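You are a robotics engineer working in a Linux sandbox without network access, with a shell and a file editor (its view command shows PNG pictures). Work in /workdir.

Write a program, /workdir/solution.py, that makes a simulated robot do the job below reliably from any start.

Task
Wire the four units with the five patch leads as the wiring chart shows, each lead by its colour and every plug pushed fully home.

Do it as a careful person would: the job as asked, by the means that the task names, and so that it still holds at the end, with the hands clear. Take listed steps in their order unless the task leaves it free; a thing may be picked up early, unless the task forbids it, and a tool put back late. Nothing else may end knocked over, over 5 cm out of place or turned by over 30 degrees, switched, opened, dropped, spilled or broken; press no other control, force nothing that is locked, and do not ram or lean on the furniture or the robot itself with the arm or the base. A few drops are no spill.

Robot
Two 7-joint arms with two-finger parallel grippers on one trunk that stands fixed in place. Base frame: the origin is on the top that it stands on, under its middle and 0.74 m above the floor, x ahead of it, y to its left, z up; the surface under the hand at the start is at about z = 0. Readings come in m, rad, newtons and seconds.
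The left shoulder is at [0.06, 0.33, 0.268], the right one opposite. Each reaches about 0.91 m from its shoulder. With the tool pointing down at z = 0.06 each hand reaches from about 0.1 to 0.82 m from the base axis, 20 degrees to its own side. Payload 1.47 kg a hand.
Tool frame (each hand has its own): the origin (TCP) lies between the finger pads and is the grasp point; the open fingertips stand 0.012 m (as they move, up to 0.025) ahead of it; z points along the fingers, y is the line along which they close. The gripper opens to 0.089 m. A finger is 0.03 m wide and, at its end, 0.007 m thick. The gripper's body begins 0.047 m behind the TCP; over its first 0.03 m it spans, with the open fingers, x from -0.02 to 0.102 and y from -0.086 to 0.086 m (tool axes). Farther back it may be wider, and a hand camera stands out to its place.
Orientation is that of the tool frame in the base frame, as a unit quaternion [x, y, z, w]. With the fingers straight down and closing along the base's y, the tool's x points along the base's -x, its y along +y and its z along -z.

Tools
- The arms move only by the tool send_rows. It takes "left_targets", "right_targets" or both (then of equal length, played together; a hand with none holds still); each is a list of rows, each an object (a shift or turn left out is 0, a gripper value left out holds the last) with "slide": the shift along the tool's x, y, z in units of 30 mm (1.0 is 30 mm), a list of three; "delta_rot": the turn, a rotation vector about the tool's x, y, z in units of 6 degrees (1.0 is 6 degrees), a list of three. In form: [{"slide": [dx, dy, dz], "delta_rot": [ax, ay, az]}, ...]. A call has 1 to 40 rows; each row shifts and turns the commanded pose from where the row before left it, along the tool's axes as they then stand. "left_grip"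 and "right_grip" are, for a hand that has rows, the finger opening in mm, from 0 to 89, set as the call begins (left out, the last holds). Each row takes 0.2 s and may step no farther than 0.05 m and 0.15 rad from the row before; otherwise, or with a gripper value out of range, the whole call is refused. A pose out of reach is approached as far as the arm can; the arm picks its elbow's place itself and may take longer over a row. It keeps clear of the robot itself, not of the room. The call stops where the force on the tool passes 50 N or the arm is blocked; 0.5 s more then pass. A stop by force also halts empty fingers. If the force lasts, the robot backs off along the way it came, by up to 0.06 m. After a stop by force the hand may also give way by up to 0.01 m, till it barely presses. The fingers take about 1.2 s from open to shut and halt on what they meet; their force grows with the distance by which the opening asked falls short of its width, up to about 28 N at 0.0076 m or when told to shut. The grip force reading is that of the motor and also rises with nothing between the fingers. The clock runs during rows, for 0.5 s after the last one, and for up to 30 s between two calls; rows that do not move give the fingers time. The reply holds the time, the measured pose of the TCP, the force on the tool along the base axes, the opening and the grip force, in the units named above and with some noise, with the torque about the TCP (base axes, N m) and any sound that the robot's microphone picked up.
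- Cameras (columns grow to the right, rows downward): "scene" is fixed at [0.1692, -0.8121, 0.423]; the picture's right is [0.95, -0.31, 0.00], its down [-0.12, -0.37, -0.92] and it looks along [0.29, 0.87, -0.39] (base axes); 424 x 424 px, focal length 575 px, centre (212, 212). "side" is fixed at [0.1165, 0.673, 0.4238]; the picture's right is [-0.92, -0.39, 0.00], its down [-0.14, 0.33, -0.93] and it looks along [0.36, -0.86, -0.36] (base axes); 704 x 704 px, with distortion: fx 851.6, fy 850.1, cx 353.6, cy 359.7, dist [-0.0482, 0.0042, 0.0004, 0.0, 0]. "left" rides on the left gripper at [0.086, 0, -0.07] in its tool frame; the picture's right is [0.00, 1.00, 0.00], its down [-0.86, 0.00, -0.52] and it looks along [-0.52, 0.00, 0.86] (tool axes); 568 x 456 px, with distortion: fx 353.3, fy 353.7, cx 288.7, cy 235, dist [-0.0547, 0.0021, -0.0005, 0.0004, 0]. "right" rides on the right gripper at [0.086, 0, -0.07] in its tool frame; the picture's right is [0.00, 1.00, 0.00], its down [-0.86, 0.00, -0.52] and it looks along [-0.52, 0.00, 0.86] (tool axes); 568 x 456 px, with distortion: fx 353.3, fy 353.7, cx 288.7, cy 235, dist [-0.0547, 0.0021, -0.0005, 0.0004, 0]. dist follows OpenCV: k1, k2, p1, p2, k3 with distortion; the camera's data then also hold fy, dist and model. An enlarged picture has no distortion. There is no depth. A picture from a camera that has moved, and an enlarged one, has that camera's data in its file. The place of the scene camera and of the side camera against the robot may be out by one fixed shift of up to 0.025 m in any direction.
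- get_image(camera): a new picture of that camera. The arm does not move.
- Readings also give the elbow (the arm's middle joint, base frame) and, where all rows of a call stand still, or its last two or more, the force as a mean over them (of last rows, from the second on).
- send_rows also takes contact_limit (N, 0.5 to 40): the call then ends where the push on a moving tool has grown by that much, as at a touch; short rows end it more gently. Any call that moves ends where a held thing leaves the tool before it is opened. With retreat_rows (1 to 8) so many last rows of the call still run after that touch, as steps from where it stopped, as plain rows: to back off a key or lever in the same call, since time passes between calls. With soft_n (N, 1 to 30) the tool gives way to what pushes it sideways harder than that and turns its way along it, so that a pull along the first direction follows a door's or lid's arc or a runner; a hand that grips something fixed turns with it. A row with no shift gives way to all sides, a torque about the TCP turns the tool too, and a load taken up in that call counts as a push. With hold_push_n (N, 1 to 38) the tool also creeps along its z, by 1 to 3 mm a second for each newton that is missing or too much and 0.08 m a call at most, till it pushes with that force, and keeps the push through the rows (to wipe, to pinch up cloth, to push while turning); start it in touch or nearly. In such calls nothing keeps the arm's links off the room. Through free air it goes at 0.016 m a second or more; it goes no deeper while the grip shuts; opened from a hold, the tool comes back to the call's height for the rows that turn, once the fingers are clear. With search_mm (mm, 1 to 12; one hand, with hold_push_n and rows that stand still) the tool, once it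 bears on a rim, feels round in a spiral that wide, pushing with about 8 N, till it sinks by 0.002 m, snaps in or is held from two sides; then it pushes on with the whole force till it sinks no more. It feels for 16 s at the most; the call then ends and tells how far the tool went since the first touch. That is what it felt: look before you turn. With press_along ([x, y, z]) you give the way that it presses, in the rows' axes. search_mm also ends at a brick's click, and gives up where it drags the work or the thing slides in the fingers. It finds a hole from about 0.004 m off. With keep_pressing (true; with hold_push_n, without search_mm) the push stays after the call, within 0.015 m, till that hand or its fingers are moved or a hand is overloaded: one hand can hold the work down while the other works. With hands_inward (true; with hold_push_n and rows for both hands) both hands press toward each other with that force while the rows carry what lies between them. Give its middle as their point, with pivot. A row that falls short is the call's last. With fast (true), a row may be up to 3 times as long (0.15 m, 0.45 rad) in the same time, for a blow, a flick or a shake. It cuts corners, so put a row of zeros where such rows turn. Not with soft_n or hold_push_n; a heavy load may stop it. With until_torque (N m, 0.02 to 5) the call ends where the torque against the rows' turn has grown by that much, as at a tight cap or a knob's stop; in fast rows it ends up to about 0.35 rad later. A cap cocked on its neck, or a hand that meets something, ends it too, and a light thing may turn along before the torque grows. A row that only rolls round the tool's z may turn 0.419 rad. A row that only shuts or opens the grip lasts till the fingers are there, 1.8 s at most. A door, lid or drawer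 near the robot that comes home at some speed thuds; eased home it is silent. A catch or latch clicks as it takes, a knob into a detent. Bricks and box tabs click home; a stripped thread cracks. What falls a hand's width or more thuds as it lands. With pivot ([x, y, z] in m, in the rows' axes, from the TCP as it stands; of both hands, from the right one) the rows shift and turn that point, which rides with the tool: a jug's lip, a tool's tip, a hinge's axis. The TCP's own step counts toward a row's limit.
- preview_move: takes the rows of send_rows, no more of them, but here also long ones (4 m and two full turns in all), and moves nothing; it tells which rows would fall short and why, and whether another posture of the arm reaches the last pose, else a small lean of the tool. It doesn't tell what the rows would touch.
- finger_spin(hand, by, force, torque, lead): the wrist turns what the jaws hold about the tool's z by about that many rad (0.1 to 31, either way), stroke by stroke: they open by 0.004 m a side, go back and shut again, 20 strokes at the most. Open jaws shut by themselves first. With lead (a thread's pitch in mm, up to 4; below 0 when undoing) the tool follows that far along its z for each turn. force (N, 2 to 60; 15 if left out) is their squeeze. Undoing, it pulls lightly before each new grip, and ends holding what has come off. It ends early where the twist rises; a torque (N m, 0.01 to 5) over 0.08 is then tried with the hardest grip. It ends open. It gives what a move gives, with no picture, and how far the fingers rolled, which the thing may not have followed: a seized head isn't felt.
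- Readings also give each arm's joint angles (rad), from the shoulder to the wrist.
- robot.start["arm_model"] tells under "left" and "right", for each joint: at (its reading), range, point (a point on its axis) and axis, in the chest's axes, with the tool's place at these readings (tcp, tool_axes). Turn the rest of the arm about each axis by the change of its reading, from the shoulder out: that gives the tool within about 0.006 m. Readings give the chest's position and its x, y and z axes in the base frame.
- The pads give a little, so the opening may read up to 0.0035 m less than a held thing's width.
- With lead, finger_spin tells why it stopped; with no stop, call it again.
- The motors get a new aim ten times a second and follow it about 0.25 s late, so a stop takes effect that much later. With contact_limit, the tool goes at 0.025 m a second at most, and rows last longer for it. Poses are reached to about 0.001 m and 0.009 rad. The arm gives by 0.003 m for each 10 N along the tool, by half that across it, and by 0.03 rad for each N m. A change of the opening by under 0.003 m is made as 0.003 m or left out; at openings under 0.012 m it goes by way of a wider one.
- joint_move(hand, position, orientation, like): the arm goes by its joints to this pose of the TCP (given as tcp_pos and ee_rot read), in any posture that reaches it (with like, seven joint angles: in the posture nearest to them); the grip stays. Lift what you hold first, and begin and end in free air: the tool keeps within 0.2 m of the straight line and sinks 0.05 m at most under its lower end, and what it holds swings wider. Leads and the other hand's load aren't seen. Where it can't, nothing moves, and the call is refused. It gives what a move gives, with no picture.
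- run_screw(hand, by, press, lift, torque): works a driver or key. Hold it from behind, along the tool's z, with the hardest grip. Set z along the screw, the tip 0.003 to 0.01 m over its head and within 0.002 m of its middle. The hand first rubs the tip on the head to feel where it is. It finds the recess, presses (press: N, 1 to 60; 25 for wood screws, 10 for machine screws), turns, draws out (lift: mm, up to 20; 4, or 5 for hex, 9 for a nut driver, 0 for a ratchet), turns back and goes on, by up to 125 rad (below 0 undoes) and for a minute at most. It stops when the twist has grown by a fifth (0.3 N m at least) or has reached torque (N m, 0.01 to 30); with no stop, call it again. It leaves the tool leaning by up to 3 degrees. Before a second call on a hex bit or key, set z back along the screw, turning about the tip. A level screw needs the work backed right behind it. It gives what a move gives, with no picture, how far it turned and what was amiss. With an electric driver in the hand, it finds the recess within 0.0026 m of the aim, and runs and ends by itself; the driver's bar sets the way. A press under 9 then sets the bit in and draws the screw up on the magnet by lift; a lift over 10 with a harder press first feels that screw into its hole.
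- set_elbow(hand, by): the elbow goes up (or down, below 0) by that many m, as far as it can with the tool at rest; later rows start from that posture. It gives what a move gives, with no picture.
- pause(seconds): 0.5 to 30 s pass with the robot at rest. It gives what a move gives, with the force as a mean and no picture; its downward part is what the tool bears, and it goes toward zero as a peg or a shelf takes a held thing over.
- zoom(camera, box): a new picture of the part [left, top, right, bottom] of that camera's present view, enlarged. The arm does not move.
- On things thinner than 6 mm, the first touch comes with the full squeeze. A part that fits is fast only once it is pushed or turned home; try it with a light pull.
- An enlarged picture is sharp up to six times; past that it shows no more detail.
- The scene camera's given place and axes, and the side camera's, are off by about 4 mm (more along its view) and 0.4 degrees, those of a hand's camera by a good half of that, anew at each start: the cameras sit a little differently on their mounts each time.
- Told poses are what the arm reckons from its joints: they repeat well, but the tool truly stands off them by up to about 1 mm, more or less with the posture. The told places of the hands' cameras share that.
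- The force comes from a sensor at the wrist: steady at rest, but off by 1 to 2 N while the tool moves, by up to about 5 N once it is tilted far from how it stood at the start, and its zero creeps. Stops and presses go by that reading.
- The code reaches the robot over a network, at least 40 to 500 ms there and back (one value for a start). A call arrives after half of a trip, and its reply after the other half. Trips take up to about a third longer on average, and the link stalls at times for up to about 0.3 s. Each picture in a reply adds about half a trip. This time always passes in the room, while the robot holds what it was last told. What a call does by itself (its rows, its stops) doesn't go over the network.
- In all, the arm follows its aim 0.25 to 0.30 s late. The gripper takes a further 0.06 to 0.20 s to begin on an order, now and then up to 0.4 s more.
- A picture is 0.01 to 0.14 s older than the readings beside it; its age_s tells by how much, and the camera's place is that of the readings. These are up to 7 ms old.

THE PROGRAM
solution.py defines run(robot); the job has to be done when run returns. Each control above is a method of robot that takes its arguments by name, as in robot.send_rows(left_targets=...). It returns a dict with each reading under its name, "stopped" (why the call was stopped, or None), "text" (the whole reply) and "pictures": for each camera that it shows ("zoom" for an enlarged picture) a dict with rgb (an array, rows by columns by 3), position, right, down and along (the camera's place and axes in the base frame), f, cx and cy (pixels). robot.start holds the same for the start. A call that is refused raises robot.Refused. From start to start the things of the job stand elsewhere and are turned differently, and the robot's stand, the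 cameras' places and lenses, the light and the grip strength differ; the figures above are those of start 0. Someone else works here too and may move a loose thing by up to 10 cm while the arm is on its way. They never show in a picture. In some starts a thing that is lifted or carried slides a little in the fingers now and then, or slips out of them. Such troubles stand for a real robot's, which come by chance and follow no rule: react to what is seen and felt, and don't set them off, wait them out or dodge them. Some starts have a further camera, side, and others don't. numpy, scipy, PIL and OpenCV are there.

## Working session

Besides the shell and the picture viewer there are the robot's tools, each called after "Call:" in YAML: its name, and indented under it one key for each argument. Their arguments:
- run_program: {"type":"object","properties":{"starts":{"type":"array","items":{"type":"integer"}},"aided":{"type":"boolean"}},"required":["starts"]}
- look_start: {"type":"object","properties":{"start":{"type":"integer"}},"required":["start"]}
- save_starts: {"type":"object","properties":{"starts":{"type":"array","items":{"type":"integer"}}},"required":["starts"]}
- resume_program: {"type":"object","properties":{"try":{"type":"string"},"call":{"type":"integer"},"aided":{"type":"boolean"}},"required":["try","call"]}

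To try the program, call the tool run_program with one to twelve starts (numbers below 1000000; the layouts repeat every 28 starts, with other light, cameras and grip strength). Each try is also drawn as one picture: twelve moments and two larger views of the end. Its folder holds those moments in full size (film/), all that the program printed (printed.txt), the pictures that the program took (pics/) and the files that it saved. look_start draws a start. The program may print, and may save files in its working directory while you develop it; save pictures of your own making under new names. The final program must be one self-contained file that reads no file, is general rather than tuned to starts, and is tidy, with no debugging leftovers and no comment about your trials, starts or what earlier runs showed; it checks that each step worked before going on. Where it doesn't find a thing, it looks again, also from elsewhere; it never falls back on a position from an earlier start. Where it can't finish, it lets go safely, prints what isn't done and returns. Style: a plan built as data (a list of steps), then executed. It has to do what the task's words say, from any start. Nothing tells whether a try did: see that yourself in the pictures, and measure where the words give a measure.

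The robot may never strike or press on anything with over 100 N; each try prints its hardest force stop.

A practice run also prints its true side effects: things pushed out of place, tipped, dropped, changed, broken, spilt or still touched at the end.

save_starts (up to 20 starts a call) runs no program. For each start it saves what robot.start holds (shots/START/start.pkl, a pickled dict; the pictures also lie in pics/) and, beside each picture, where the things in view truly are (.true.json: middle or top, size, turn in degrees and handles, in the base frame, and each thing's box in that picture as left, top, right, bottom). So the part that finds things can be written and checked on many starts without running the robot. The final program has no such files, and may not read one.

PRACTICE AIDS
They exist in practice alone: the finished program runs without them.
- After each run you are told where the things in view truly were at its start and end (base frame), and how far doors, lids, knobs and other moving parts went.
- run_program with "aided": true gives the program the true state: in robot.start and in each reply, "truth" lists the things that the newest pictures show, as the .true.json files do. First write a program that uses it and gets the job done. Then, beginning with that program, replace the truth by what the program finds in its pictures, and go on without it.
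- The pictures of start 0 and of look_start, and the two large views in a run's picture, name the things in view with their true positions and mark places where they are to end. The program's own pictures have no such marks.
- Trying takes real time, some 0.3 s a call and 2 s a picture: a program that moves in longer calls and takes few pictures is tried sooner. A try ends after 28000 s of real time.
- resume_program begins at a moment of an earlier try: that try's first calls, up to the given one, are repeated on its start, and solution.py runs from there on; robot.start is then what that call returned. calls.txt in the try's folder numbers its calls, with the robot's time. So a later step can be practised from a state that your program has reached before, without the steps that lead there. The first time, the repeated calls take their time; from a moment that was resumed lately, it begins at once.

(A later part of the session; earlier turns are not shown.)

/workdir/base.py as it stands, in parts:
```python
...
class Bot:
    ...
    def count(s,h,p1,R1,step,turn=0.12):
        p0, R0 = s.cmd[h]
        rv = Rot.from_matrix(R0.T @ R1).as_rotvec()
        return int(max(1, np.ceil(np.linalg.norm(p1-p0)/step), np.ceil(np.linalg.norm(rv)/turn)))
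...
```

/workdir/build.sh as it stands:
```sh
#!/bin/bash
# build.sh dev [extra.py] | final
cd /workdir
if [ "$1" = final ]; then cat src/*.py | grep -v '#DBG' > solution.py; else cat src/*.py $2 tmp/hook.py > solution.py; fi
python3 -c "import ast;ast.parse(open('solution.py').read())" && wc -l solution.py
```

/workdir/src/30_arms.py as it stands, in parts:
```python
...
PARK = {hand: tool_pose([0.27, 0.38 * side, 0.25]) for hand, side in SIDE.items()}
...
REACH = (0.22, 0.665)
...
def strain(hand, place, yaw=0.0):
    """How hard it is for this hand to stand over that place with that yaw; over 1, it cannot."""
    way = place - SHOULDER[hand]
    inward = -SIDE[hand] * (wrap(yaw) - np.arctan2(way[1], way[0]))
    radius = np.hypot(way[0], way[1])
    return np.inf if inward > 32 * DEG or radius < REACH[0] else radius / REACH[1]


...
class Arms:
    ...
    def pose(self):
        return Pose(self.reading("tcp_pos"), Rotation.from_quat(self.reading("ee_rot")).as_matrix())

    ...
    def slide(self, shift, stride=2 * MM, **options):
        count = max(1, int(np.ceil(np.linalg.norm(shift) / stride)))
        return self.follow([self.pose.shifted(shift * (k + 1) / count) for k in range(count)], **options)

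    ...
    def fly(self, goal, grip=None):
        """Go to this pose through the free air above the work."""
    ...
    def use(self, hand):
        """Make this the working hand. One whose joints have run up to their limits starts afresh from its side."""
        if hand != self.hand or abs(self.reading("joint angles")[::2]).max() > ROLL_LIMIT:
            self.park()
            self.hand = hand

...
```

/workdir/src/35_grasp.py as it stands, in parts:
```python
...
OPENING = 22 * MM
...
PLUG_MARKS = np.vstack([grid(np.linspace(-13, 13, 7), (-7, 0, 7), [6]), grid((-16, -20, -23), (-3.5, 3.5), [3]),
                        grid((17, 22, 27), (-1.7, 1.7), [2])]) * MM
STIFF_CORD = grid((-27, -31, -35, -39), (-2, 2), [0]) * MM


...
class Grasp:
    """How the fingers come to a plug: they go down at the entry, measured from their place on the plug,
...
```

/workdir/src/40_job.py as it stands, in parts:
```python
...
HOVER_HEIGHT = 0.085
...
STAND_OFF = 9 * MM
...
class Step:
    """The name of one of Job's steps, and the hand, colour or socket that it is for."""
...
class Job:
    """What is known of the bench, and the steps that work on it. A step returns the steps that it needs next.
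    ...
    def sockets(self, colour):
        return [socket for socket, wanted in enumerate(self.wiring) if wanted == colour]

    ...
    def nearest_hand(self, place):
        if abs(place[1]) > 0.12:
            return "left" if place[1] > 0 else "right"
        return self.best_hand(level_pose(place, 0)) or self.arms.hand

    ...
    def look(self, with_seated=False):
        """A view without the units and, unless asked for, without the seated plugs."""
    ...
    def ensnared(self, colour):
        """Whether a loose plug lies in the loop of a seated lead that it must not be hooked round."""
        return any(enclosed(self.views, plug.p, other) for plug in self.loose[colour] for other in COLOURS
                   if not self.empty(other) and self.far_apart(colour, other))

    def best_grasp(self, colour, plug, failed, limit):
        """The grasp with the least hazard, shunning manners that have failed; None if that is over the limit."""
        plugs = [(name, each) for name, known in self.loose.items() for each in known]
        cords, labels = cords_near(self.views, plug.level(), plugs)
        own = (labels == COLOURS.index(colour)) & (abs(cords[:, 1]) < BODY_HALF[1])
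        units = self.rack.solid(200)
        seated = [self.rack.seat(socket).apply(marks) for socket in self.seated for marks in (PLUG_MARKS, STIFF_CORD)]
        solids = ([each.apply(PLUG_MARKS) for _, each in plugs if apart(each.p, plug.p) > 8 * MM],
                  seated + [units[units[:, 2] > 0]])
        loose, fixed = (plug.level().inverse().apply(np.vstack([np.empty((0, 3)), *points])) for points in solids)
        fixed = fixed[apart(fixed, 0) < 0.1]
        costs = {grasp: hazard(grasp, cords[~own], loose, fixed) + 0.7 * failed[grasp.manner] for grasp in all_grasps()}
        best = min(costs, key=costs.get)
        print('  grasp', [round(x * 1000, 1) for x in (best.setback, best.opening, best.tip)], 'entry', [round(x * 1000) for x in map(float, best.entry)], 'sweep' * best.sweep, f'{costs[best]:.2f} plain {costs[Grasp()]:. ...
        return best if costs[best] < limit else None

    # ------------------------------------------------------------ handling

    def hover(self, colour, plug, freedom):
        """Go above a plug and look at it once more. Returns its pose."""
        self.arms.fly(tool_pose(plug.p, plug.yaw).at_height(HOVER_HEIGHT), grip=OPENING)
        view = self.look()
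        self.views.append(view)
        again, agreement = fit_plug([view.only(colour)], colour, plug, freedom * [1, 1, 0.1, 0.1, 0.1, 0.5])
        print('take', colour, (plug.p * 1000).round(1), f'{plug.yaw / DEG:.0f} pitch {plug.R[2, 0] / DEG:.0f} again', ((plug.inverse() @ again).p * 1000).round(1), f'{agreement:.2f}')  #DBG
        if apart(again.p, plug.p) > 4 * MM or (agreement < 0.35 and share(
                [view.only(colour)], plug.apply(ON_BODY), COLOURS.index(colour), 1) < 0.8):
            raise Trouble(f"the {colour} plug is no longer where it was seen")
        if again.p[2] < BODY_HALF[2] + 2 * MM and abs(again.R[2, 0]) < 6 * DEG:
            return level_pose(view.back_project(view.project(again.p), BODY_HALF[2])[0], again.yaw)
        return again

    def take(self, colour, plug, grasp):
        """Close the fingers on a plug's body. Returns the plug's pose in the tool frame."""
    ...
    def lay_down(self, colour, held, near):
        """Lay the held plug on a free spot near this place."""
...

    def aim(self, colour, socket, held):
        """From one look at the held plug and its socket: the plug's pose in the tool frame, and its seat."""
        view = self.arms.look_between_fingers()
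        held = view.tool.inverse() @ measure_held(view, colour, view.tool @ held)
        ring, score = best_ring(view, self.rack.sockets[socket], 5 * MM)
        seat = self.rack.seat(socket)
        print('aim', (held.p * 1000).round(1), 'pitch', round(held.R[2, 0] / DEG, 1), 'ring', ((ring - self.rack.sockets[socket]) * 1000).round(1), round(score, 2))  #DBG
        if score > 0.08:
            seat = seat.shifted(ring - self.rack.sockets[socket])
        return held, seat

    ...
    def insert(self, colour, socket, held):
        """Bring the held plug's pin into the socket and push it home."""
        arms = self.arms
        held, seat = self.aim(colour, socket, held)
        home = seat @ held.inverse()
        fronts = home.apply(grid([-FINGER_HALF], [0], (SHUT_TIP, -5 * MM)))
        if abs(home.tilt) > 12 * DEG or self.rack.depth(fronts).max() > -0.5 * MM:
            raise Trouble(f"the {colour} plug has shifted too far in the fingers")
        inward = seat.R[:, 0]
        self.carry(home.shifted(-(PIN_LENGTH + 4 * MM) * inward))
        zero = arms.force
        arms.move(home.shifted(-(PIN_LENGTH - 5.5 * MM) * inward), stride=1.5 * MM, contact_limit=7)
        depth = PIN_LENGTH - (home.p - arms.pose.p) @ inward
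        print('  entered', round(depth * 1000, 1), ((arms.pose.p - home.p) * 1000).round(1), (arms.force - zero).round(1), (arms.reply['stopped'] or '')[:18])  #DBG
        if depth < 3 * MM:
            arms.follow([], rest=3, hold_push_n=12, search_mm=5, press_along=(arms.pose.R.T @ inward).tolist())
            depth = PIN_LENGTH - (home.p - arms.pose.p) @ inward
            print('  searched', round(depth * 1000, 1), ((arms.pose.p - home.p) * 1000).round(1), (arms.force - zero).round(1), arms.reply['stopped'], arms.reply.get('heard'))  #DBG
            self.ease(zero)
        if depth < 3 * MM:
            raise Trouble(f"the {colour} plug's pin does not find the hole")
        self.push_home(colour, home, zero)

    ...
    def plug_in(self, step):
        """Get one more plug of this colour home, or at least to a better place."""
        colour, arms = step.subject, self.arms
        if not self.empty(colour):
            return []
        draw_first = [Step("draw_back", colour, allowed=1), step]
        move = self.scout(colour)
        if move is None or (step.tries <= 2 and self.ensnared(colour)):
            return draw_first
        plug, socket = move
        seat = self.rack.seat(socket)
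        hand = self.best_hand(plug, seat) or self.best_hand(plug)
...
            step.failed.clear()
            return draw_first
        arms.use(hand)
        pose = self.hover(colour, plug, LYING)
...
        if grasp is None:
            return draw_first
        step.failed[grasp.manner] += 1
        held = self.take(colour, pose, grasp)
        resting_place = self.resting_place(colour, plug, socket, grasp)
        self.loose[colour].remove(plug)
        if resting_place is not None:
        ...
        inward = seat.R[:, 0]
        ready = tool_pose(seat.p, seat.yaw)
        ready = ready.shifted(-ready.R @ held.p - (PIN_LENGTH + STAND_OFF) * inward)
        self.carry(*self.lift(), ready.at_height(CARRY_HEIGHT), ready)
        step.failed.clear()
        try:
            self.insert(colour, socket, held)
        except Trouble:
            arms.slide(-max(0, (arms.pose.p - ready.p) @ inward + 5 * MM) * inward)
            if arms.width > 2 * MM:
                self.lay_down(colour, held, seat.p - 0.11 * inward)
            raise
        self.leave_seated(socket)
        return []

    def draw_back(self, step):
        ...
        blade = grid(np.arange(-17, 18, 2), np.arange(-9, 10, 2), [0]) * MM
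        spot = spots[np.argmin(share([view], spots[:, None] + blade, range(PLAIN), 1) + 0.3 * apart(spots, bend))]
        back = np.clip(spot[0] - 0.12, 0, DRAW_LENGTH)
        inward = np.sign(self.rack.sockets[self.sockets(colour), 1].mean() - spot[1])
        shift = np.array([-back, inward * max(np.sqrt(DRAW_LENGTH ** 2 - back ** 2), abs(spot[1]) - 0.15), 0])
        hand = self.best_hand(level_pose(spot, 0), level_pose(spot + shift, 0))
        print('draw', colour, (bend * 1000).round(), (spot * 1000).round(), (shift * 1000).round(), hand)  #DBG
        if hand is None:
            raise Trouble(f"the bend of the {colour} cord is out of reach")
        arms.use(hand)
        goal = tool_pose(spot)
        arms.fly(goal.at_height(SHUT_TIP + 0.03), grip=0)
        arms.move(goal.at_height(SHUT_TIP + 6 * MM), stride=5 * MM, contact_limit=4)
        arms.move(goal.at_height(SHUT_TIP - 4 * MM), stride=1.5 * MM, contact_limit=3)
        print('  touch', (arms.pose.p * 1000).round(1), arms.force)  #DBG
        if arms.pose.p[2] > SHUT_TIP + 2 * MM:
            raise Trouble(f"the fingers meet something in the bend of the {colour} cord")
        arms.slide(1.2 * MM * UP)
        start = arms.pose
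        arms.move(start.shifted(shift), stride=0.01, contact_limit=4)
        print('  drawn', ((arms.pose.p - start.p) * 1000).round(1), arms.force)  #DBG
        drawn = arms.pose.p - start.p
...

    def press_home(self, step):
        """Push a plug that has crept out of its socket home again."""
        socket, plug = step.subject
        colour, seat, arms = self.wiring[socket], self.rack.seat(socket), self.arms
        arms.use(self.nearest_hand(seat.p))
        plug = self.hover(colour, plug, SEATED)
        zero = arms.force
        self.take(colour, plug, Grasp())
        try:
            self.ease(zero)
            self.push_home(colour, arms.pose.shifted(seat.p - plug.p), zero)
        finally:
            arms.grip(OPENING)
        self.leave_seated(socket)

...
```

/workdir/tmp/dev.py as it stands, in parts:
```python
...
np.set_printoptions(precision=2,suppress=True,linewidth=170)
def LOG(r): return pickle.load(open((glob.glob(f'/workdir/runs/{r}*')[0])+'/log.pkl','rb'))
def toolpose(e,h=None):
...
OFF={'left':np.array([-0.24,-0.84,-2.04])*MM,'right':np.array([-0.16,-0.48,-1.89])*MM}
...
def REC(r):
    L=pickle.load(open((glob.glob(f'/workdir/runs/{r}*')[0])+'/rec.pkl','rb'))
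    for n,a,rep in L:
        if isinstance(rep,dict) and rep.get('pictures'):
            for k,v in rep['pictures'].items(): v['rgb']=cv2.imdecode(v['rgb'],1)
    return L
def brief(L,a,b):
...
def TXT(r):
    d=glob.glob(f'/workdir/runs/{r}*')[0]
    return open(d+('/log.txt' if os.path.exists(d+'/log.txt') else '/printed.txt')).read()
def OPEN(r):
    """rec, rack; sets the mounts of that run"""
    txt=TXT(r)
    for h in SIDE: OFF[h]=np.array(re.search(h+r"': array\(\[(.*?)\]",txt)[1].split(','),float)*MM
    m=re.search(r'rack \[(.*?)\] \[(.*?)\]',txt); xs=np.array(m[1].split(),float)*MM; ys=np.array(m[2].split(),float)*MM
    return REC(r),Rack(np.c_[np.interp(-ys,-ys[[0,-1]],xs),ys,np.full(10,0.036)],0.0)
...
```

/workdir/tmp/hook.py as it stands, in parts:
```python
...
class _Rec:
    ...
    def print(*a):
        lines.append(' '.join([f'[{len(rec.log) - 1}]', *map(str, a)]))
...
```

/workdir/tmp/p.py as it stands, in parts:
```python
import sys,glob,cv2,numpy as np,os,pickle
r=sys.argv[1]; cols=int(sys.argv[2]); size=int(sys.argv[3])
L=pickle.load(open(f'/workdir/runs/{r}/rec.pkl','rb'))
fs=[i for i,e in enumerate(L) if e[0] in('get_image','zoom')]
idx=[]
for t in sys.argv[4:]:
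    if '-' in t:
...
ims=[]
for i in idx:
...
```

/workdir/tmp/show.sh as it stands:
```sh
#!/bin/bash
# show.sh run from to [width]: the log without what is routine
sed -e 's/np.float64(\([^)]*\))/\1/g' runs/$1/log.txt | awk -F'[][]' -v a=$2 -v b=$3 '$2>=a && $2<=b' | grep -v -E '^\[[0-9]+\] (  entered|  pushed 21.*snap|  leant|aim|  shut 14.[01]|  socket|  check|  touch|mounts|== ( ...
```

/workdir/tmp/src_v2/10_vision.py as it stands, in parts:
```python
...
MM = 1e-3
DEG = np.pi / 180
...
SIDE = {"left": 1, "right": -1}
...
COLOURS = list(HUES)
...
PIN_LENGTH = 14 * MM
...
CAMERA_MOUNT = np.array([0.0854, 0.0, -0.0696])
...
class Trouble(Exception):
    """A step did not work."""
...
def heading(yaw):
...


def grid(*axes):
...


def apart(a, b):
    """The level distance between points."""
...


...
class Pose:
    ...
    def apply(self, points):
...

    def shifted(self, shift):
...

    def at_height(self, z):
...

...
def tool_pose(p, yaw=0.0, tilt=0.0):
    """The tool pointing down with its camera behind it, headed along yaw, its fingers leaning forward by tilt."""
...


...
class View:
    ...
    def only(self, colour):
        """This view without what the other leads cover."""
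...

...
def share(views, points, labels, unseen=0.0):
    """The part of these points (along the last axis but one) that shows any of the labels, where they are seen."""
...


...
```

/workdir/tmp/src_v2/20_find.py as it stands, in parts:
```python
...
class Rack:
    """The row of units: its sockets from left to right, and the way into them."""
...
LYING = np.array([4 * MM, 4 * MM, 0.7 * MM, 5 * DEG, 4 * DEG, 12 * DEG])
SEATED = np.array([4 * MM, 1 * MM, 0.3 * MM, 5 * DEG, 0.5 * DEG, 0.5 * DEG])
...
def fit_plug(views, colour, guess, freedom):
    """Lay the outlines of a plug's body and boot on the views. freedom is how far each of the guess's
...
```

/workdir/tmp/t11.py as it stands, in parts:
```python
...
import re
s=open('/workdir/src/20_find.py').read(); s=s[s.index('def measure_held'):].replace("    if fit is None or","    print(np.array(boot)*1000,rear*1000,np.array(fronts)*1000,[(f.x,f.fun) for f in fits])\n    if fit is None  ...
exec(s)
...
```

```bash
cd /workdir; tmp/show.sh 015_start26 165 262; grep -E '^\[(22|23|24).\]   (touch|drawn)' runs/015_start26/log.txt; python3 tmp/p.py 015_start26 3 560 219 221 223 226 242; cat > tmp/t20.py <<'E'
exec(open('/workdir/tmp/dev.py').read())
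L=REC('015_start26'); brief(L,224,236)
L=REC('015_start2'); brief(L,136,141); print(L[139][2]['text'][-400:])
E
python3 tmp/t20.py | cut -c1-250
```

```text
[165] == plug_in green 1 315.7
[169] loose y(407 240 7 25)(434 183 7 32) g(358 -181 5 -16)(377 -117 6 -14)
[171] take green [ 376.6 -116.8    5.6] -14 pitch 1 again [-0.5  0.2 -0. ] 0.94
[171]   grasp [6.0, 22.0, 5.0] entry [0, 0] sweep 0.35 plain 1.90
[188] == plug_in green 1 361.7
[193] loose y(407 240 7 25)(434 183 7 32) g(412 -212 7 -57)
[197] loose y(407 240 7 25)(434 183 7 32) g(413 -213 5 -57)
[199] take green [ 412.8 -212.9    5.2] -57 pitch 0 again [ 0.5 -0.7 -0. ] 0.96
[199]   grasp [10.0, 22.0, 1.5] entry [0, 0]  0.03 plain 0.03
[206]   searched 10.6 [-3.4  0.   1. ] [-1.2 -0.9  0.3] stopped in row 3 (right hand): it sank and bears again, or is held from two sides; the commanded pose is now the measured one None
[207]   pushed 21 left 2.6 [-1.2 -0.3 -0.2] None stopped in row 9 (
[208]   pushed 26 left -2.7 [-23.1  -6.5   5.2] snap 
[217] == plug_in yellow 1 418.9
[221] loose y(407 241 5 24)(433 181 6 25)
[223] take yellow [433.5 180.7   5.9] 25 pitch 2 again [-0.1 -0.2  0. ] 0.63
[223]   grasp [6.0, 22.0, 1.5] entry [0, 0]  inf plain inf
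[223] == draw_back yellow 1 425.9
[226] draw yellow [244. 155.   2.] [290. 159.   2.] [-110.   -9.    0.] right
[232]   drawn [-12.7  -1.9   0.8] [ 1.3 -0.6  0. ]
[233] == plug_in yellow 2 448.1
[237] loose y(407 241 7 24)(433 181 7 24)
[239] take yellow [433.4 180.5   7. ] 24 pitch 2 again [-0.2 -0.2  0. ] 0.60
[239]   grasp [6.0, 22.0, 1.5] entry [0, 0]  inf plain inf
[239] == draw_back yellow 1 455.1
[242] draw yellow [244. 154.   2.] [286. 158.   2.] [-110.   -8.    0.] right
[249]   drawn [-10.9  -1.4   0.9] [ 2.  -0.7  0.6]
[250] == plug_in yellow 3 479.7
[254] loose y(407 241 6 24)(434 181 7 24)
[256] take yellow [433.7 180.7   6.5] 24 pitch 2 again [-0.2 -0.1  0. ] 0.63
[256]   grasp [6.0, 22.0, 1.5] entry [0, 0]  inf plain inf
[256] == draw_back yellow 1 486.7
[259] draw yellow [244. 154.   2.] [286. 162.   2.] [-110.  -12.    0.] right
[230]   touch [289.8 159.   24.3] [-0.4 -0.7  0.4]
[232]   drawn [-12.7  -1.9   0.8] [ 1.3 -0.6  0. ]
[247]   touch [286.5 158.3  24.4] [-0.4 -0.4  0.9]
[249]   drawn [-10.9  -1.4   0.9] [ 2.  -0.7  0.6]
224 430.3 {'right_targets': 17} [ 266.9 -378.6  249.9] yaw -0.0 tilt 0.1 F [0.1, -0.4, 0.1] w 22.0  
225 432.4 {'left_targets': 7, 'left_grip': 89.0} [281.  211.2 199.3] yaw -0.0 tilt -15.1 F [0.1, -0.1, 0.2] w 88.9  
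226 get_image {'camera': 'left'}
227 434.6 {'left_targets': 6} [269.  380.3 251.3] yaw -0.0 tilt 0.1 F [0.0, -0.1, 0.0] w 88.9  
228 439.3 {'right_targets': 18, 'right_grip': 0.0} [291.4 158.7  54.4] yaw -0.2 tilt 0.2 F [-0.2, 0.2, -0.2] w 0.0  
229 441.0 {'right_targets': 5, 'contact_limit': 4} [289.9 158.7  31.1] yaw 0.0 tilt -0.1 F [0.1, -0.3, 0.1] w 0.0  
230 443.1 {'right_targets': 7, 'contact_limit': 3} [289.8 159.   24.3] yaw 0.0 tilt -0.1 F [-0.4, -0.7, 0.4] w 0.0  stopped in row 7 (right hand): the force on the tool changed by as muc
231 444.0 {'right_targets': 1} [289.6 159.   25. ] yaw 0.0 tilt -0.1 F [-0.2, -0.6, 0.0] w 0.0  
232 445.8 {'right_targets': 12, 'contact_limit': 4} [276.9 157.1  25.8] yaw -0.0 tilt 0.0 F [1.3, -0.6, 0.0] w 0.0  stopped in row 3 (right hand): the force on the tool changed by as muc
233 448.1 {'right_targets': 2, 'contact_limit': 6} [275.8 157.7  59.7] yaw 0.1 tilt 0.0 F [-0.3, -0.5, 0.0] w 0.0  
234 450.6 {'right_targets': 9, 'right_grip': 22.0} [453.9 119.8 125. ] yaw 0.1 tilt -15.2 F [-0.2, -0.2, 0.1] w 22.0  
235 get_image {'camera': 'right'}
236 452.3 {'right_targets': 4, 'right_grip': 22.0} [412.7 179.7 124.3] yaw 0.1 tilt -15.2 F [0.2, -0.3, 0.0] w 22.0  
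136 265.0 {'left_targets': 7, 'contact_limit': 7} [428.7 178.1  56.3] yaw -0.1 tilt 0.1 F [-2.8, -1.7, -1.0] w 14.0  
137 268.3 {'left_targets': 15, 'contact_limit': np.float64(17.997280548572824)} [440.1 177.9  56. ] yaw -0.3 tilt -0.2 F [-0.4, 0.1, -0.4] w 14.0 snap stopped in row 13 (left hand): the force on the tool changed by as muc
138 269.6 {'left_targets': 3} [440.1 178.1  56. ] yaw -0.5 tilt -0.2 F [-6.5, -0.9, 0.6] w 14.0  
139 270.7 {'left_targets': 2} [440.2 178.   56. ] yaw -0.5 tilt -0.3 F [-8.8, 0.5, 1.6] w 14.0  
140 272.0 {'left_targets': 3} [440.1 178.1  56. ] yaw -0.5 tilt -0.2 F [-4.4, -2.0, -0.8] w 14.0  
141 273.1 {'left_targets': 2} [440.1 178.1  55.9] yaw -0.3 tilt -0.1 F [-1.8, -2.0, -1.9] w 14.0  
004, -0.002]
right_ft_force: [-0.2, 0.0, 0.1]
right_moment: [-0.01, -0.02, 0.01]
right_width: 0.022
right_finger_force: 0.1
right_joint angles: [-2.004, 1.515, 2.463, 2.606, -0.737, 1.936, -2.351]
right_elbow: [-0.032, -0.6069, 0.3249]
left joints allow a turn about the tool's z of: [1.047, -5.76]
chest position: [0.0, 0.0002, 0.2681]
chest axes: [[1.0, 0.0, 0.0], [0.0, 1.0, 0.0], [0.0, 0.0, 1.0]]
```

View /workdir/tmp/a.png

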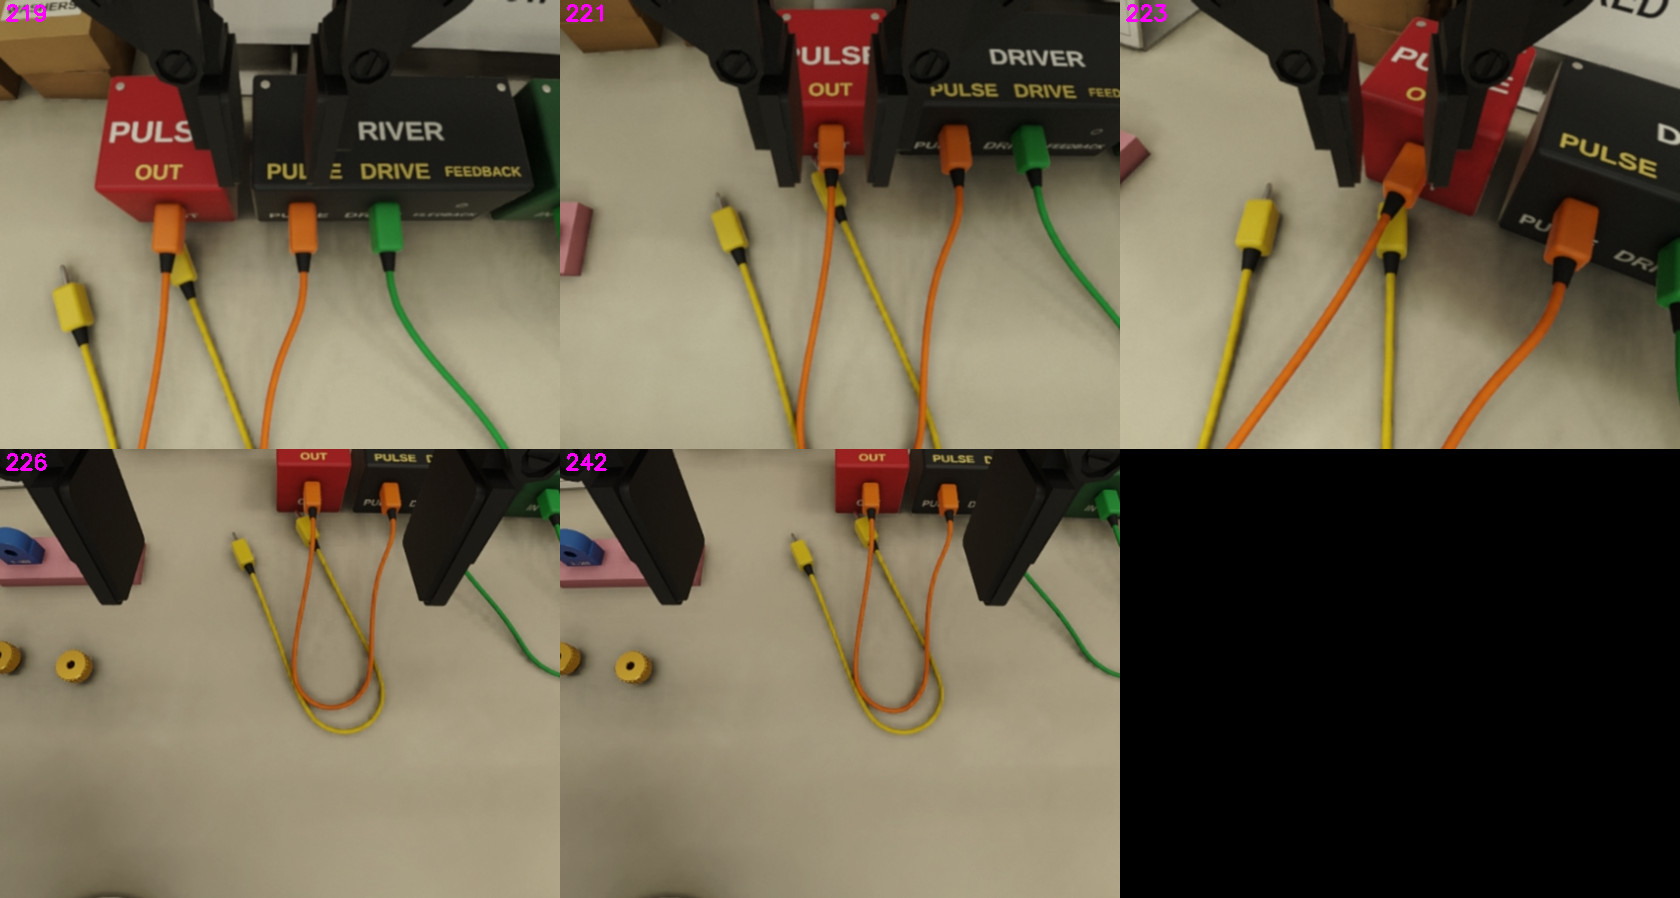

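```bash
cd /workdir; sed -i "s#glob.glob(f'/workdir/runs/{r}\*')\[0\]#sorted(glob.glob(f'/workdir/runs/{r}*'))[0]#g" tmp/dev.py; grep -c "sorted(glob.glob(f'/workdir/runs/{r}\*'))" tmp/dev.py; cat tmp/p.py; cat > tmp/t20.py <<'E'
exec(open('/workdir/tmp/dev.py').read())
L=REC('015_start2'); brief(L,136,141); print(L[139][2]['text'][-400:])
L=REC('015_start14'); brief(L,272,280)
L=REC('015_start26'); brief(L,202,207)
E
python3 tmp/t20.py | cut -c1-250; grep -h -E '^\[(27[2-9])\]' runs/015_start14/log.txt | cut -c1-200; grep -h -E '^\[(20[2-7])\]' runs/015_start26/log.txt | cut -c1-200; tmp/show.sh 015_start2 125 175; tmp/show.sh 015_start14 165 200; tmp/show.sh 015_start23 135 165;
```

```text
3
import sys,glob,cv2,numpy as np,os,pickle
r=sys.argv[1]; cols=int(sys.argv[2]); size=int(sys.argv[3])
L=pickle.load(open(f'/workdir/runs/{r}/rec.pkl','rb'))
fs=[i for i,e in enumerate(L) if e[0] in('get_image','zoom')]
idx=[]
for t in sys.argv[4:]:
    if '-' in t:
        lo,hi=map(int,t.split('-')); idx+=[i for i in fs if lo<=i<=hi]
    else: idx.append(min(fs,key=lambda k:abs(k-int(t))))
ims=[]
for i in idx:
    im=cv2.imdecode(list(L[i][2]['pictures'].values())[0]['rgb'],1)[...,::-1]; im=cv2.resize(im,None,fx=size/max(im.shape[:2]),fy=size/max(im.shape[:2]),interpolation=cv2.INTER_AREA)
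    if L[i][1]['camera'] in ('left','right'): im=im[::-1,::-1]
    im=np.ascontiguousarray(im[:int(size*456/568)]); im=np.clip(im*(150/np.percentile(im,70)),0,255).astype(np.uint8); cv2.putText(im,str(i),(5,20),0,0.7,(255,0,255),2); ims.append(im)
H=max(i.shape[0] for i in ims); W=max(i.shape[1] for i in ims)
M=np.zeros(((len(ims)+cols-1)//cols*H,cols*W,3),np.uint8)
for k,i in enumerate(ims): M[k//cols*H:k//cols*H+i.shape[0],k%cols*W:k%cols*W+i.shape[1]]=i
cv2.imwrite('/workdir/tmp/a.png',M)
136 get_image {'camera': 'right'}
137 269.5 {'right_targets': 4} [ 269.8 -380.4  250.4] yaw -0.0 tilt -0.1 F [-0.2, 0.2, 0.0] w 88.3  
138 273.9 {'left_targets': 22, 'left_grip': 0.0} [ 270.2 -252.8  114.8] yaw 0.2 tilt -0.2 F [0.4, 0.3, -0.8] w 0.0  
139 274.9 {'left_targets': 4} [ 270.  -252.7  114. ] yaw 0.2 tilt -0.1 F [0.3, -0.2, -0.6] w 0.0  
140 279.5 {'left_targets': 18} [268.5 379.2 250.7] yaw 0.1 tilt -0.0 F [0.2, -0.2, -0.6] w 0.0  
141 281.9 {'right_targets': 8, 'right_grip': 22.0} [ 436.9 -351.9  125.1] yaw 0.0 tilt -14.6 F [0.2, 0.4, 0.1] w 21.6  
-0.002]
right_ft_force: [-0.1, 0.1, 0.0]
right_moment: [-0.02, -0.01, 0.0]
right_width: 0.0883
right_finger_force: 0.1
right_joint angles: [-1.955, 1.566, 2.456, 2.597, -0.757, 1.979, -2.318]
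right_elbow: [-0.0189, -0.6142, 0.3101]
left joints allow a turn about the tool's z of: [0.524, -1.047]
chest position: [0.0001, -0.0001, 0.268]
chest axes: [[1.0, 0.0, 0.0], [0.0, 1.0, 0.0], [0.0, 0.0, 1.0]]
272 529.0 {'left_targets': 24, 'contact_limit': 5, 'left_grip': 22.0} [277.6 176.9  29.8] yaw 38.6 tilt -0.1 F [0.4, 0.1, 0.2] w 21.9  
273 530.4 {'left_targets': 1, 'left_grip': 0.0} [277.7 177.   29.8] yaw 38.6 tilt -0.1 F [0.6, 0.0, 0.6] w 14.0  
274 546.0 {'left_targets': 24, 'contact_limit': 5} [418.1  21.   57.7] yaw 0.8 tilt -0.2 F [0.7, 0.1, 0.5] w 14.0  
275 zoom {'camera': 'left', 'box': [189, 230, 389, 430]}
276 547.7 {'left_targets': 4, 'contact_limit': 5} [425.8  20.   59.8] yaw 0.3 tilt -7.5 F [0.3, 0.2, 0.1] w 14.0  
277 549.8 {'left_targets': 7, 'contact_limit': 7} [431.4  19.6  60.2] yaw 0.4 tilt -7.9 F [0.3, 0.5, 0.8] w 14.0  stopped in row 7 (left hand): the force on the tool changed by as much
278 552.9 {'left_targets': 3, 'hold_push_n': 12, 'search_mm': 5, 'press_along': [-0.9904793285887692, 0.002528442367453314, -0.13763831812956345]} [439.5  19.6  61.5] yaw 0.2 tilt -9.4 F [-1.1, 0.0, 0.5] w 14.0  stopped in row 3 (left hand): it sank 
279 555.0 {'left_targets': 12, 'contact_limit': np.float64(19.598296544005706)} [444.2  19.8  61.4] yaw 0.2 tilt -9.6 F [6.1, -1.7, -3.2] w 14.0 snap stopped in row 8 (left hand): the force on the tool changed by as much
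280 556.4 {'left_targets': 4} [444.3  19.6  61.4] yaw 0.3 tilt -9.9 F [-5.5, 2.7, 5.1] w 14.0  
202 395.8 {'right_targets': 23, 'contact_limit': 5} [413.2 -43.1  55.6] yaw -0.0 tilt 0.0 F [-0.2, -0.3, 0.3] w 14.0  
203 zoom {'camera': 'right', 'box': [189, 230, 389, 430]}
204 397.3 {'right_targets': 3, 'contact_limit': 5} [417.8 -43.9  57. ] yaw -0.0 tilt -1.0 F [-0.1, -0.3, 0.1] w 14.0  
205 399.7 {'right_targets': 7, 'contact_limit': 7} [424.3 -43.2  56.8] yaw 0.2 tilt -1.0 F [0.0, -0.4, 0.3] w 14.0  stopped in row 7 (right hand): the force on the tool changed by as muc
206 402.4 {'right_targets': 3, 'hold_push_n': 12, 'search_mm': 5, 'press_along': [-0.9998355972369115, -0.0022013995714096142, -0.017998120397286096]} [432.2 -43.2  58. ] yaw 0.4 tilt -2.6 F [-1.3, -1.2, 0.4] w 14.0  stopped in row 3 (right hand): it
207 404.9 {'right_targets': 11, 'contact_limit': np.float64(19.79836733949574)} [433.  -43.4  57.8] yaw 0.7 tilt -2.9 F [-1.3, -0.6, -0.1] w 14.0  stopped in row 9 (right hand): the force on the tool changed by as muc
[273]   shut 14.0 [ 0.2 -0.1  0.4]
[275] aim [-5.7  0.  23.3] pitch -7.7 ring [-0.7 -1.   0. ] 0.39
[277]   entered 1.5 [-12.5  -0.5   0.3] [0.  0.3 0.7] stopped in row 7 (
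[278]   searched 9.6 [-4.4 -0.5  1.6] [-1.4 -0.2  0.4] stopped in row 3 (left hand): it sank and bears again, or is held from two sides; the commanded pose is now the measured one None
[279]   pushed 21 left -0.3 [ 5.8 -1.9 -3.3] snap stopped in row 8 (
[203] aim [-10.5  -0.   20.8] pitch -1.1 ring [-0.8  0.4  0. ] 0.34
[205]   entered 2.7 [-11.3   0.   -0.2] [ 0.1 -0.1  0.2] stopped in row 7 (
[206]   searched 10.6 [-3.4  0.   1. ] [-1.2 -0.9  0.3] stopped in row 3 (right hand): it sank and bears again, or is held from two sides; the commanded pose is now the measured one None
[207]   pushed 21 left 2.6 [-1.2 -0.3 -0.2] None stopped in row 9 (
[127] == plug_in blue 1 252.2
[132] loose y(469 242 7 -20)(494 302 7 -19) g(370 -216 6 25)(343 -157 6 25) b(387 -355 7 -18)(406 -292 6 -19)
[134] take blue [ 406.  -291.7    6.3] -19 pitch 1 again [ 0.5  0.3 -0. ] 1.00
[134]   grasp [22.0, 22.0, 1.5] entry [0, -12] sweep 1.55 plain inf
[134] == draw_back blue 1 264.1
[136] draw blue [ 216. -274.    2.] [ 266. -286.    2.] [-110.  136.    0.] left
[139] draw_back: the left hand did not get to [ 0.27 -0.29  0.06]: it fell short
[139] == plug_in blue 2 274.9
[144] loose y(469 242 7 -20)(494 302 7 -19) g(369 -216 6 25)(343 -156 6 26) b(387 -356 6 -18)(406 -292 6 -19)
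[146] take blue [ 406.2 -291.8    6. ] -19 pitch 2 again [-0.1  0.3 -0. ] 1.00
[146]   grasp [22.0, 22.0, 5.0] entry [0, -12] sweep 1.44 plain inf
[153] lay down at [ 356. -302.    7.] 0.005
[156] == plug_in blue 3 313.5
[160] loose y(469 242 7 -20)(494 302 7 -19) g(343 -156 6 27)(369 -216 6 25) b(358 -301 6 -3)(384 -356 6 -4)
[162] take blue [ 357.7 -301.3    6.4] -3 pitch 2 again [ 0.3  0.2 -0. ] 1.00
[171] == plug_in red 1 320.0
[175] loose r(414 20 8 4)(416 -45 7 2) y(496 294 7 -7)(488 228 7 -6)
[177] take red [416.3 -45.2   7. ] 2 pitch 2 again [-0.3  0.2 -0. ] 0.79
[177]   grasp [6.0, 22.0, 1.5] entry [0, 0]  inf plain inf
[177] == draw_back red 1 326.6
[179] draw red [228. -25.   2.] [250. -25.   2.] [-110.   -0.    0.] right
[184]   drawn [-110.4   -0.8   -0.4] [ 0.  -0.1 -0.1]
[185] == plug_in red 2 343.4
[189] loose r(309 12 8 -0)(312 -46 7 -0) y(496 294 7 -7)(488 228 7 -6)
[191] take red [312.1 -46.1   7. ] -0 pitch 1 again [ 0.  -0.3 -0. ] 1.00
[191]   grasp [14.0, 22.0, 5.0] entry [0, 0]  0.33 plain 0.40
[138] loose y(486 190 7 -5)(494 255 5 -4) g(337 -175 6 -17)(326 -189 6 2) b(346 -345 7 24)(372 -405 7 23)
[142] loose y(486 190 7 -5)(494 255 5 -4) g(326 -189 6 3)(337 -174 6 -18) b(346 -344 7 22)(372 -405 6 24)
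[144] take green [ 337.1 -174.5    6. ] -18 pitch 1 again [-0.1 -0.1 -0. ] 0.85
[144]   grasp [14.0, 17.5, 1.5] entry [0, 0]  3.37 plain 3.73
[144] == draw_back green 1 242.9
[146] draw green [ 148. -157.    2.] [ 170. -157.    2.] [-50.  98.   0.] left
[152]   drawn [-49.6  97.6   0.8] [ 0.5 -0.1 -0.4]
[153] == plug_in green 2 263.6
[157] loose y(486 190 7 -5)(494 255 5 -4) g(252 -169 6 -29)(270 -138 7 -37) b(346 -344 7 22)(372 -405 6 24)
[161] loose y(486 190 7 -5)(494 255 5 -4) g(252 -169 6 -28)(270 -138 6 -37) b(345 -344 6 26)(372 -405 6 24)
[163] take green [ 270.3 -137.6    6.4] -37 pitch -2 again [ 0.3  0.  -0. ] 0.98
```

```bash
cd /workdir; cat > tmp/ed.py <<'E'
def sub(f,a,b,n=1):
    s=open(f).read(); assert s.count(a)>=1,(f,a); assert n!=1 or s.count(a)==1,(f,a,s.count(a)); open(f,'w').write(s.replace(a,b))
V='src/10_vision.py'; F='src/20_find.py'; A='src/30_arms.py'; G='src/35_grasp.py'; J='src/40_job.py'; M='src/90_main.py'
E
python3 - <<'E'
exec(open('tmp/ed.py').read())
sub(A,"""    return np.inf if inward > 32 * DEG or radius < REACH[0] else radius / REACH[1]
""","""    crowded = any(apart(place, PARK[other].p) < 0.15 for other in SIDE if other != hand)
    return np.inf if inward > 32 * DEG or radius < REACH[0] or crowded else radius / REACH[1]
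""")
sub(G,"STIFF_CORD = grid((-27, -31, -35, -39), (-2, 2), [0]) * MM\n","SEATED_MARKS = np.vstack([PLUG_MARKS, grid((-27, -31, -35, -39), (-2, 2), [0]) * MM])\n")
sub(J,"""        seated = [self.rack.seat(socket).apply(marks) for socket in self.seated for marks in (PLUG_MARKS, STIFF_CORD)]
""","")
sub(J,"                  seated + [units[units[:, 2] > 0]])","                  [self.rack.seat(socket).apply(SEATED_MARKS) for socket in self.seated] + [units[units[:, 2] > 0]])")
sub(J,'''    def hover(self, colour, plug, freedom):
        """Go above a plug and look at it once more. Returns its pose."""
        self.arms.fly(tool_pose(plug.p, plug.yaw).at_height(HOVER_HEIGHT), grip=OPENING)
        view = self.look()
        self.views.append(view)
        again, agreement = fit_plug([view.only(colour)], colour, plug, freedom * [1, 1, 0.1, 0.1, 0.1, 0.5])
''','''    def hover(self, colour, plug, seated=False):
        """Go above a plug and look at it once more. Returns its pose."""
        self.arms.fly(tool_pose(plug.p, plug.yaw).at_height(HOVER_HEIGHT), grip=OPENING)
        view = self.look(seated)
        self.views.append(view)
        freedom = (SEATED if seated else LYING) * [1, 1, 0.1, 0.1, 0.1, 0.5]
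        again, agreement = fit_plug([view.only(colour)], colour, plug, freedom)
''')
sub(J,"self.hover(colour, plug, LYING)","self.hover(colour, plug)")
sub(J,"self.hover(colour, plug, SEATED)","self.hover(colour, plug, seated=True)")
sub(J,'''    # ------------------------------------------------------------ handling
''','''    def ways_to_free(self, step, plug=None):
        """What to do before another try at a plug that cannot be taken: draw its lead back or,
        where that has not helped, pull out the seated plug that stands over it."""
        step.failed.clear()
        if plug and self.seated and step.tries > 1:
            gaps = {socket: apart(self.rack.seat(socket).apply(SEATED_MARKS), plug.p).min() for socket in self.seated}
            if min(gaps.values()) < 0.03:
                return [Step("unplug", min(gaps, key=gaps.get), allowed=2), step]
        return [Step("draw_back", step.subject, allowed=1), step]

    # ------------------------------------------------------------ handling
''')
sub(J,'''        draw_first = [Step("draw_back", colour, allowed=1), step]
''','')
sub(J,'''self.ensnared(colour)):
            return draw_first
''','''self.ensnared(colour)):
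            return self.ways_to_free(step)
''')
sub(J,'''            step.failed.clear()
            return draw_first
''','''            return self.ways_to_free(step, plug)
''')
sub(J,'''            return draw_first
''','''            return self.ways_to_free(step, plug)
''')
sub(J,'''        inward = seat.R[:, 0]
        ready = tool_pose(seat.p, seat.yaw)
        ready = ready.shifted(-ready.R @ held.p - (PIN_LENGTH + STAND_OFF) * inward)
''','''        ready = self.before_socket(socket, held)
''')
sub(J,'''            arms.slide(-max(0, (arms.pose.p - ready.p) @ inward + 5 * MM) * inward)
            if arms.width > 2 * MM:
                self.lay_down(colour, held, seat.p - 0.11 * inward)
            raise
''','''            self.withdraw(colour, socket, held)
            raise
''')
sub(J,'''    def aim(self, colour, socket, held):
''','''    def before_socket(self, socket, held):
        """Where the tool stands when the plug that it holds points at this socket from a little way off."""
        seat = self.rack.seat(socket)
        tool = tool_pose(seat.p, seat.yaw)
        return tool.shifted(-tool.R @ held.p - (PIN_LENGTH + STAND_OFF) * seat.R[:, 0])

    def withdraw(self, colour, socket, held):
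        """Pull the held plug straight back from its socket, and lay it down."""
        arms, inward = self.arms, heading(self.rack.yaw)
        arms.slide(-max(0, (arms.pose.p - self.before_socket(socket, held).p) @ inward + 5 * MM) * inward)
        if arms.width > 2 * MM:
            self.lay_down(colour, held, self.rack.seat(socket).p - 0.11 * inward)

    def aim(self, colour, socket, held):
''')
sub(J,'''            raise Trouble(f"the bend of the {colour} cord is out of reach")
''','''            raise Trouble(f"the bend of the {colour} cord is out of reach")
        track = spot + np.linspace(0, 0.6, 40)[:, None] * shift
        fixed = [COLOURS.index(self.wiring[socket]) for socket in self.seated if self.wiring[socket] != colour]
        if share([view], track, fixed) > 0:
            raise Trouble(f"a seated lead lies in the way of the {colour} one")
''')
sub(J,'''    def press_home(self, step):
''','''    def unplug(self, step):
        """Pull a seated plug out and lay it down; the check will have it plugged in again."""
        socket = step.subject
        if socket in self.seated:
            colour, seat = self.wiring[socket], self.rack.seat(socket)
            self.arms.use(self.nearest_hand(seat.p))
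            held = self.take(colour, self.hover(colour, seat, seated=True), Grasp())
            del self.seated[socket]
            self.withdraw(colour, socket, held)

    def press_home(self, step):
''')
E
sed -n '/def plug_in/,/def unplug/p' src/40_job.py | grep -v DBG | tail -75
```

```text
    def plug_in(self, step):
        """Get one more plug of this colour home, or at least to a better place."""
        colour, arms = step.subject, self.arms
        if not self.empty(colour):
            return []
        move = self.scout(colour)
        if move is None or (step.tries <= 2 and self.ensnared(colour)):
            return self.ways_to_free(step)
        plug, socket = move
        seat = self.rack.seat(socket)
        hand = self.best_hand(plug, seat) or self.best_hand(plug)
        if hand is None or self.rack.depth(plug.p) > 0.02 or step.troubles >= 3:
            return self.ways_to_free(step, plug)
        arms.use(hand)
        pose = self.hover(colour, plug)
        grasp = self.best_grasp(colour, pose, step.failed, 1 + 0.5 * step.tries)
        if grasp is None:
            return self.ways_to_free(step, plug)
        step.failed[grasp.manner] += 1
        held = self.take(colour, pose, grasp)
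        resting_place = self.resting_place(colour, plug, socket, grasp)
        self.loose[colour].remove(plug)
        if resting_place is not None:
            self.carry(*self.lift())
            self.lay_down(colour, held, resting_place)
            step.failed.clear()
            return [step]
        ready = self.before_socket(socket, held)
        self.carry(*self.lift(), ready.at_height(CARRY_HEIGHT), ready)
        step.failed.clear()
        try:
            self.insert(colour, socket, held)
        except Trouble:
            self.withdraw(colour, socket, held)
            raise
        self.leave_seated(socket)
        return []

    def draw_back(self, step):
        """Hook the shut fingers into the rearmost bend of a lead, and draw the lead out toward the free middle."""
        colour, arms = step.subject, self.arms
        near = np.mean([plug.p for plug in self.loose[colour]] or self.rack.sockets[self.sockets(colour)], axis=0)
        arms.use(self.nearest_hand(near))
        view = self.look_down(near - [0.17, 0, 0], 0.2, 0.089)
        bend = rearmost_bend(view, colour, near)
        if bend is None:
            raise Trouble(f"the {colour} cord is not seen")
        spots = bend + grid(np.arange(22, 51, 4), np.arange(-12, 13, 4), [0]) * MM
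        blade = grid(np.arange(-17, 18, 2), np.arange(-9, 10, 2), [0]) * MM
        spot = spots[np.argmin(share([view], spots[:, None] + blade, range(PLAIN), 1) + 0.3 * apart(spots, bend))]
        back = np.clip(spot[0] - 0.12, 0, DRAW_LENGTH)
        inward = np.sign(self.rack.sockets[self.sockets(colour), 1].mean() - spot[1])
        shift = np.array([-back, inward * max(np.sqrt(DRAW_LENGTH ** 2 - back ** 2), abs(spot[1]) - 0.15), 0])
        hand = self.best_hand(level_pose(spot, 0), level_pose(spot + shift, 0))
        if hand is None:
            raise Trouble(f"the bend of the {colour} cord is out of reach")
        track = spot + np.linspace(0, 0.6, 40)[:, None] * shift
        fixed = [COLOURS.index(self.wiring[socket]) for socket in self.seated if self.wiring[socket] != colour]
        if share([view], track, fixed) > 0:
            raise Trouble(f"a seated lead lies in the way of the {colour} one")
        arms.use(hand)
        goal = tool_pose(spot)
        arms.fly(goal.at_height(SHUT_TIP + 0.03), grip=0)
        arms.move(goal.at_height(SHUT_TIP + 6 * MM), stride=5 * MM, contact_limit=4)
        arms.move(goal.at_height(SHUT_TIP - 4 * MM), stride=1.5 * MM, contact_limit=3)
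        if arms.pose.p[2] > SHUT_TIP + 2 * MM:
            raise Trouble(f"the fingers meet something in the bend of the {colour} cord")
        arms.slide(1.2 * MM * UP)
        start = arms.pose
        arms.move(start.shifted(shift), stride=0.01, contact_limit=4)
        drawn = arms.pose.p - start.p
        arms.move(arms.pose.shifted(-8 * MM * unit(shift) + 3 * MM * UP), arms.pose.at_height(0.06), contact_limit=6)
        self.loose[colour] = [plug.shifted(0.8 * drawn) for plug in self.loose[colour]]

    def unplug(self, step):
```

```bash
cd /workdir; cat > tmp/mkresume.py <<'E'
"""mkresume.py RUN CALL 'plan expr' -> tmp/extra.py"""
exec(open('/workdir/tmp/dev.py').read())
r,call,plan=sys.argv[1],int(sys.argv[2]),sys.argv[3]
L,rack=OPEN(r); seated=set()
for m in re.finditer(r'^\[(\d+)\]   socket (\d) .*',TXT(r),re.M):
    if int(m[1])<=call: seated.add(int(m[2]))
hand=[h for i in range(call+1) for h in SIDE if h+'_targets' in L[i][1]][-1]
open('/workdir/tmp/extra.py','w').write(f'''
_init = Job.__init__
def _new(self, robot):
    _init(self, robot)
    self.rack = Rack(np.array({rack.sockets.tolist()}), 0.0)
    self.wiring = ("orange", "orange", "green", "yellow", "green", "blue", "red", "yellow", "blue", "red")
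    self.arms.mounts = {{h: CAMERA_MOUNT + np.array(o) for h, o in { {h:o.tolist() for h,o in OFF.items()} }.items()}}
    self.arms.hand = "{hand}"
    self.seated = {{s: (self.nearest_hand(self.rack.sockets[s]), -0.0155) for s in {sorted(seated)}}}
Job.__init__ = _new
def make_plan(): return {plan}
''')
print(seated,hand)
E
python3 tmp/mkresume.py 015_start26 217 '[plug_in_step("yellow"), plug_in_step("yellow"), Step("check", allowed=4)]'; ./build.sh dev tmp/extra.py
```

```text
{0, 1, 2, 4, 5, 6, 8, 9} right
1501 solution.py
```

Call:
resume_program:
  try: "015_start26"
  call: 217

```text
start 26: the program ran to its end; ended at 1236 s after 511 calls; force stops 0; side effects: none; picture: runs/016_start26/film.png
truly, at the start (base frame, m): orange patch lead middle [0.299, 0.049, 0.003]; orange patch plug middle [0.405, 0.089, 0.007], turned -77.0 degrees; orange patch plug middle [0.419, 0.025, 0.007], turned -78.0 degrees; green patch lead middle [0.261, -0.121, 0.003]; green patch plug middle [0.38, -0.118, 0.007], turned -104.0 degrees; green patch plug middle [0.362, -0.182, 0.007], turned -105.0 degrees; yellow patch lead middle [0.319, 0.167, 0.003]; yellow patch plug middle [0.411, 0.242, 0.007], turned -67.0 degrees; yellow patch plug middle [0.437, 0.182, 0.007], turned -67.0 degrees; blue patch lead middle [0.265, -0.259, 0.003]; blue patch plug middle [0.379, -0.225, 0.007], turned -90.0 degrees; blue patch plug middle [0.379, -0.291, 0.007], turned -90.0 degrees; red patch lead middle [0.25, -0.051, 0.004]; red patch plug middle [0.344, 0.01, 0.007], turned -71.0 degrees; red patch plug middle [0.363, -0.016, 0.007], turned -61.0 degrees; small parts carton middle [0.575, 0.258, 0.045], turned -88.0 degrees
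truly, at the end (base frame, m): orange patch lead middle [0.365, 0.18, 0.028]; orange patch plug middle [0.45, 0.178, 0.036], turned 167.0 degrees; orange patch plug middle [0.45, 0.108, 0.036], turned -90.0 degrees; green patch lead middle [0.352, -0.027, 0.018]; green patch plug middle [0.45, 0.064, 0.036], turned -90.0 degrees; green patch plug middle [0.45, -0.044, 0.036], turned -90.0 degrees; yellow patch lead middle [0.349, -0.087, 0.024]; yellow patch plug middle [0.45, 0.02, 0.036], turned -90.0 degrees; yellow patch plug middle [0.451, -0.196, 0.036], turned -90.0 degrees; blue patch lead middle [0.347, -0.144, 0.018]; blue patch plug middle [0.451, -0.088, 0.036], turned -90.0 degrees; blue patch plug middle [0.451, -0.24, 0.036], turned -91.0 degrees; red patch lead middle [0.355, -0.173, 0.023]; red patch plug middle [0.451, -0.132, 0.036], turned -90.0 degrees; red patch plug middle [0.451, -0.284, 0.036], turned -90.0 degrees; brass thumb nut middle [0.297, 0.379, 0.009], turned -90.0 degrees
[510]   check 3 left -0.26
[511] real 1337 cpu 26 pictures 170
```

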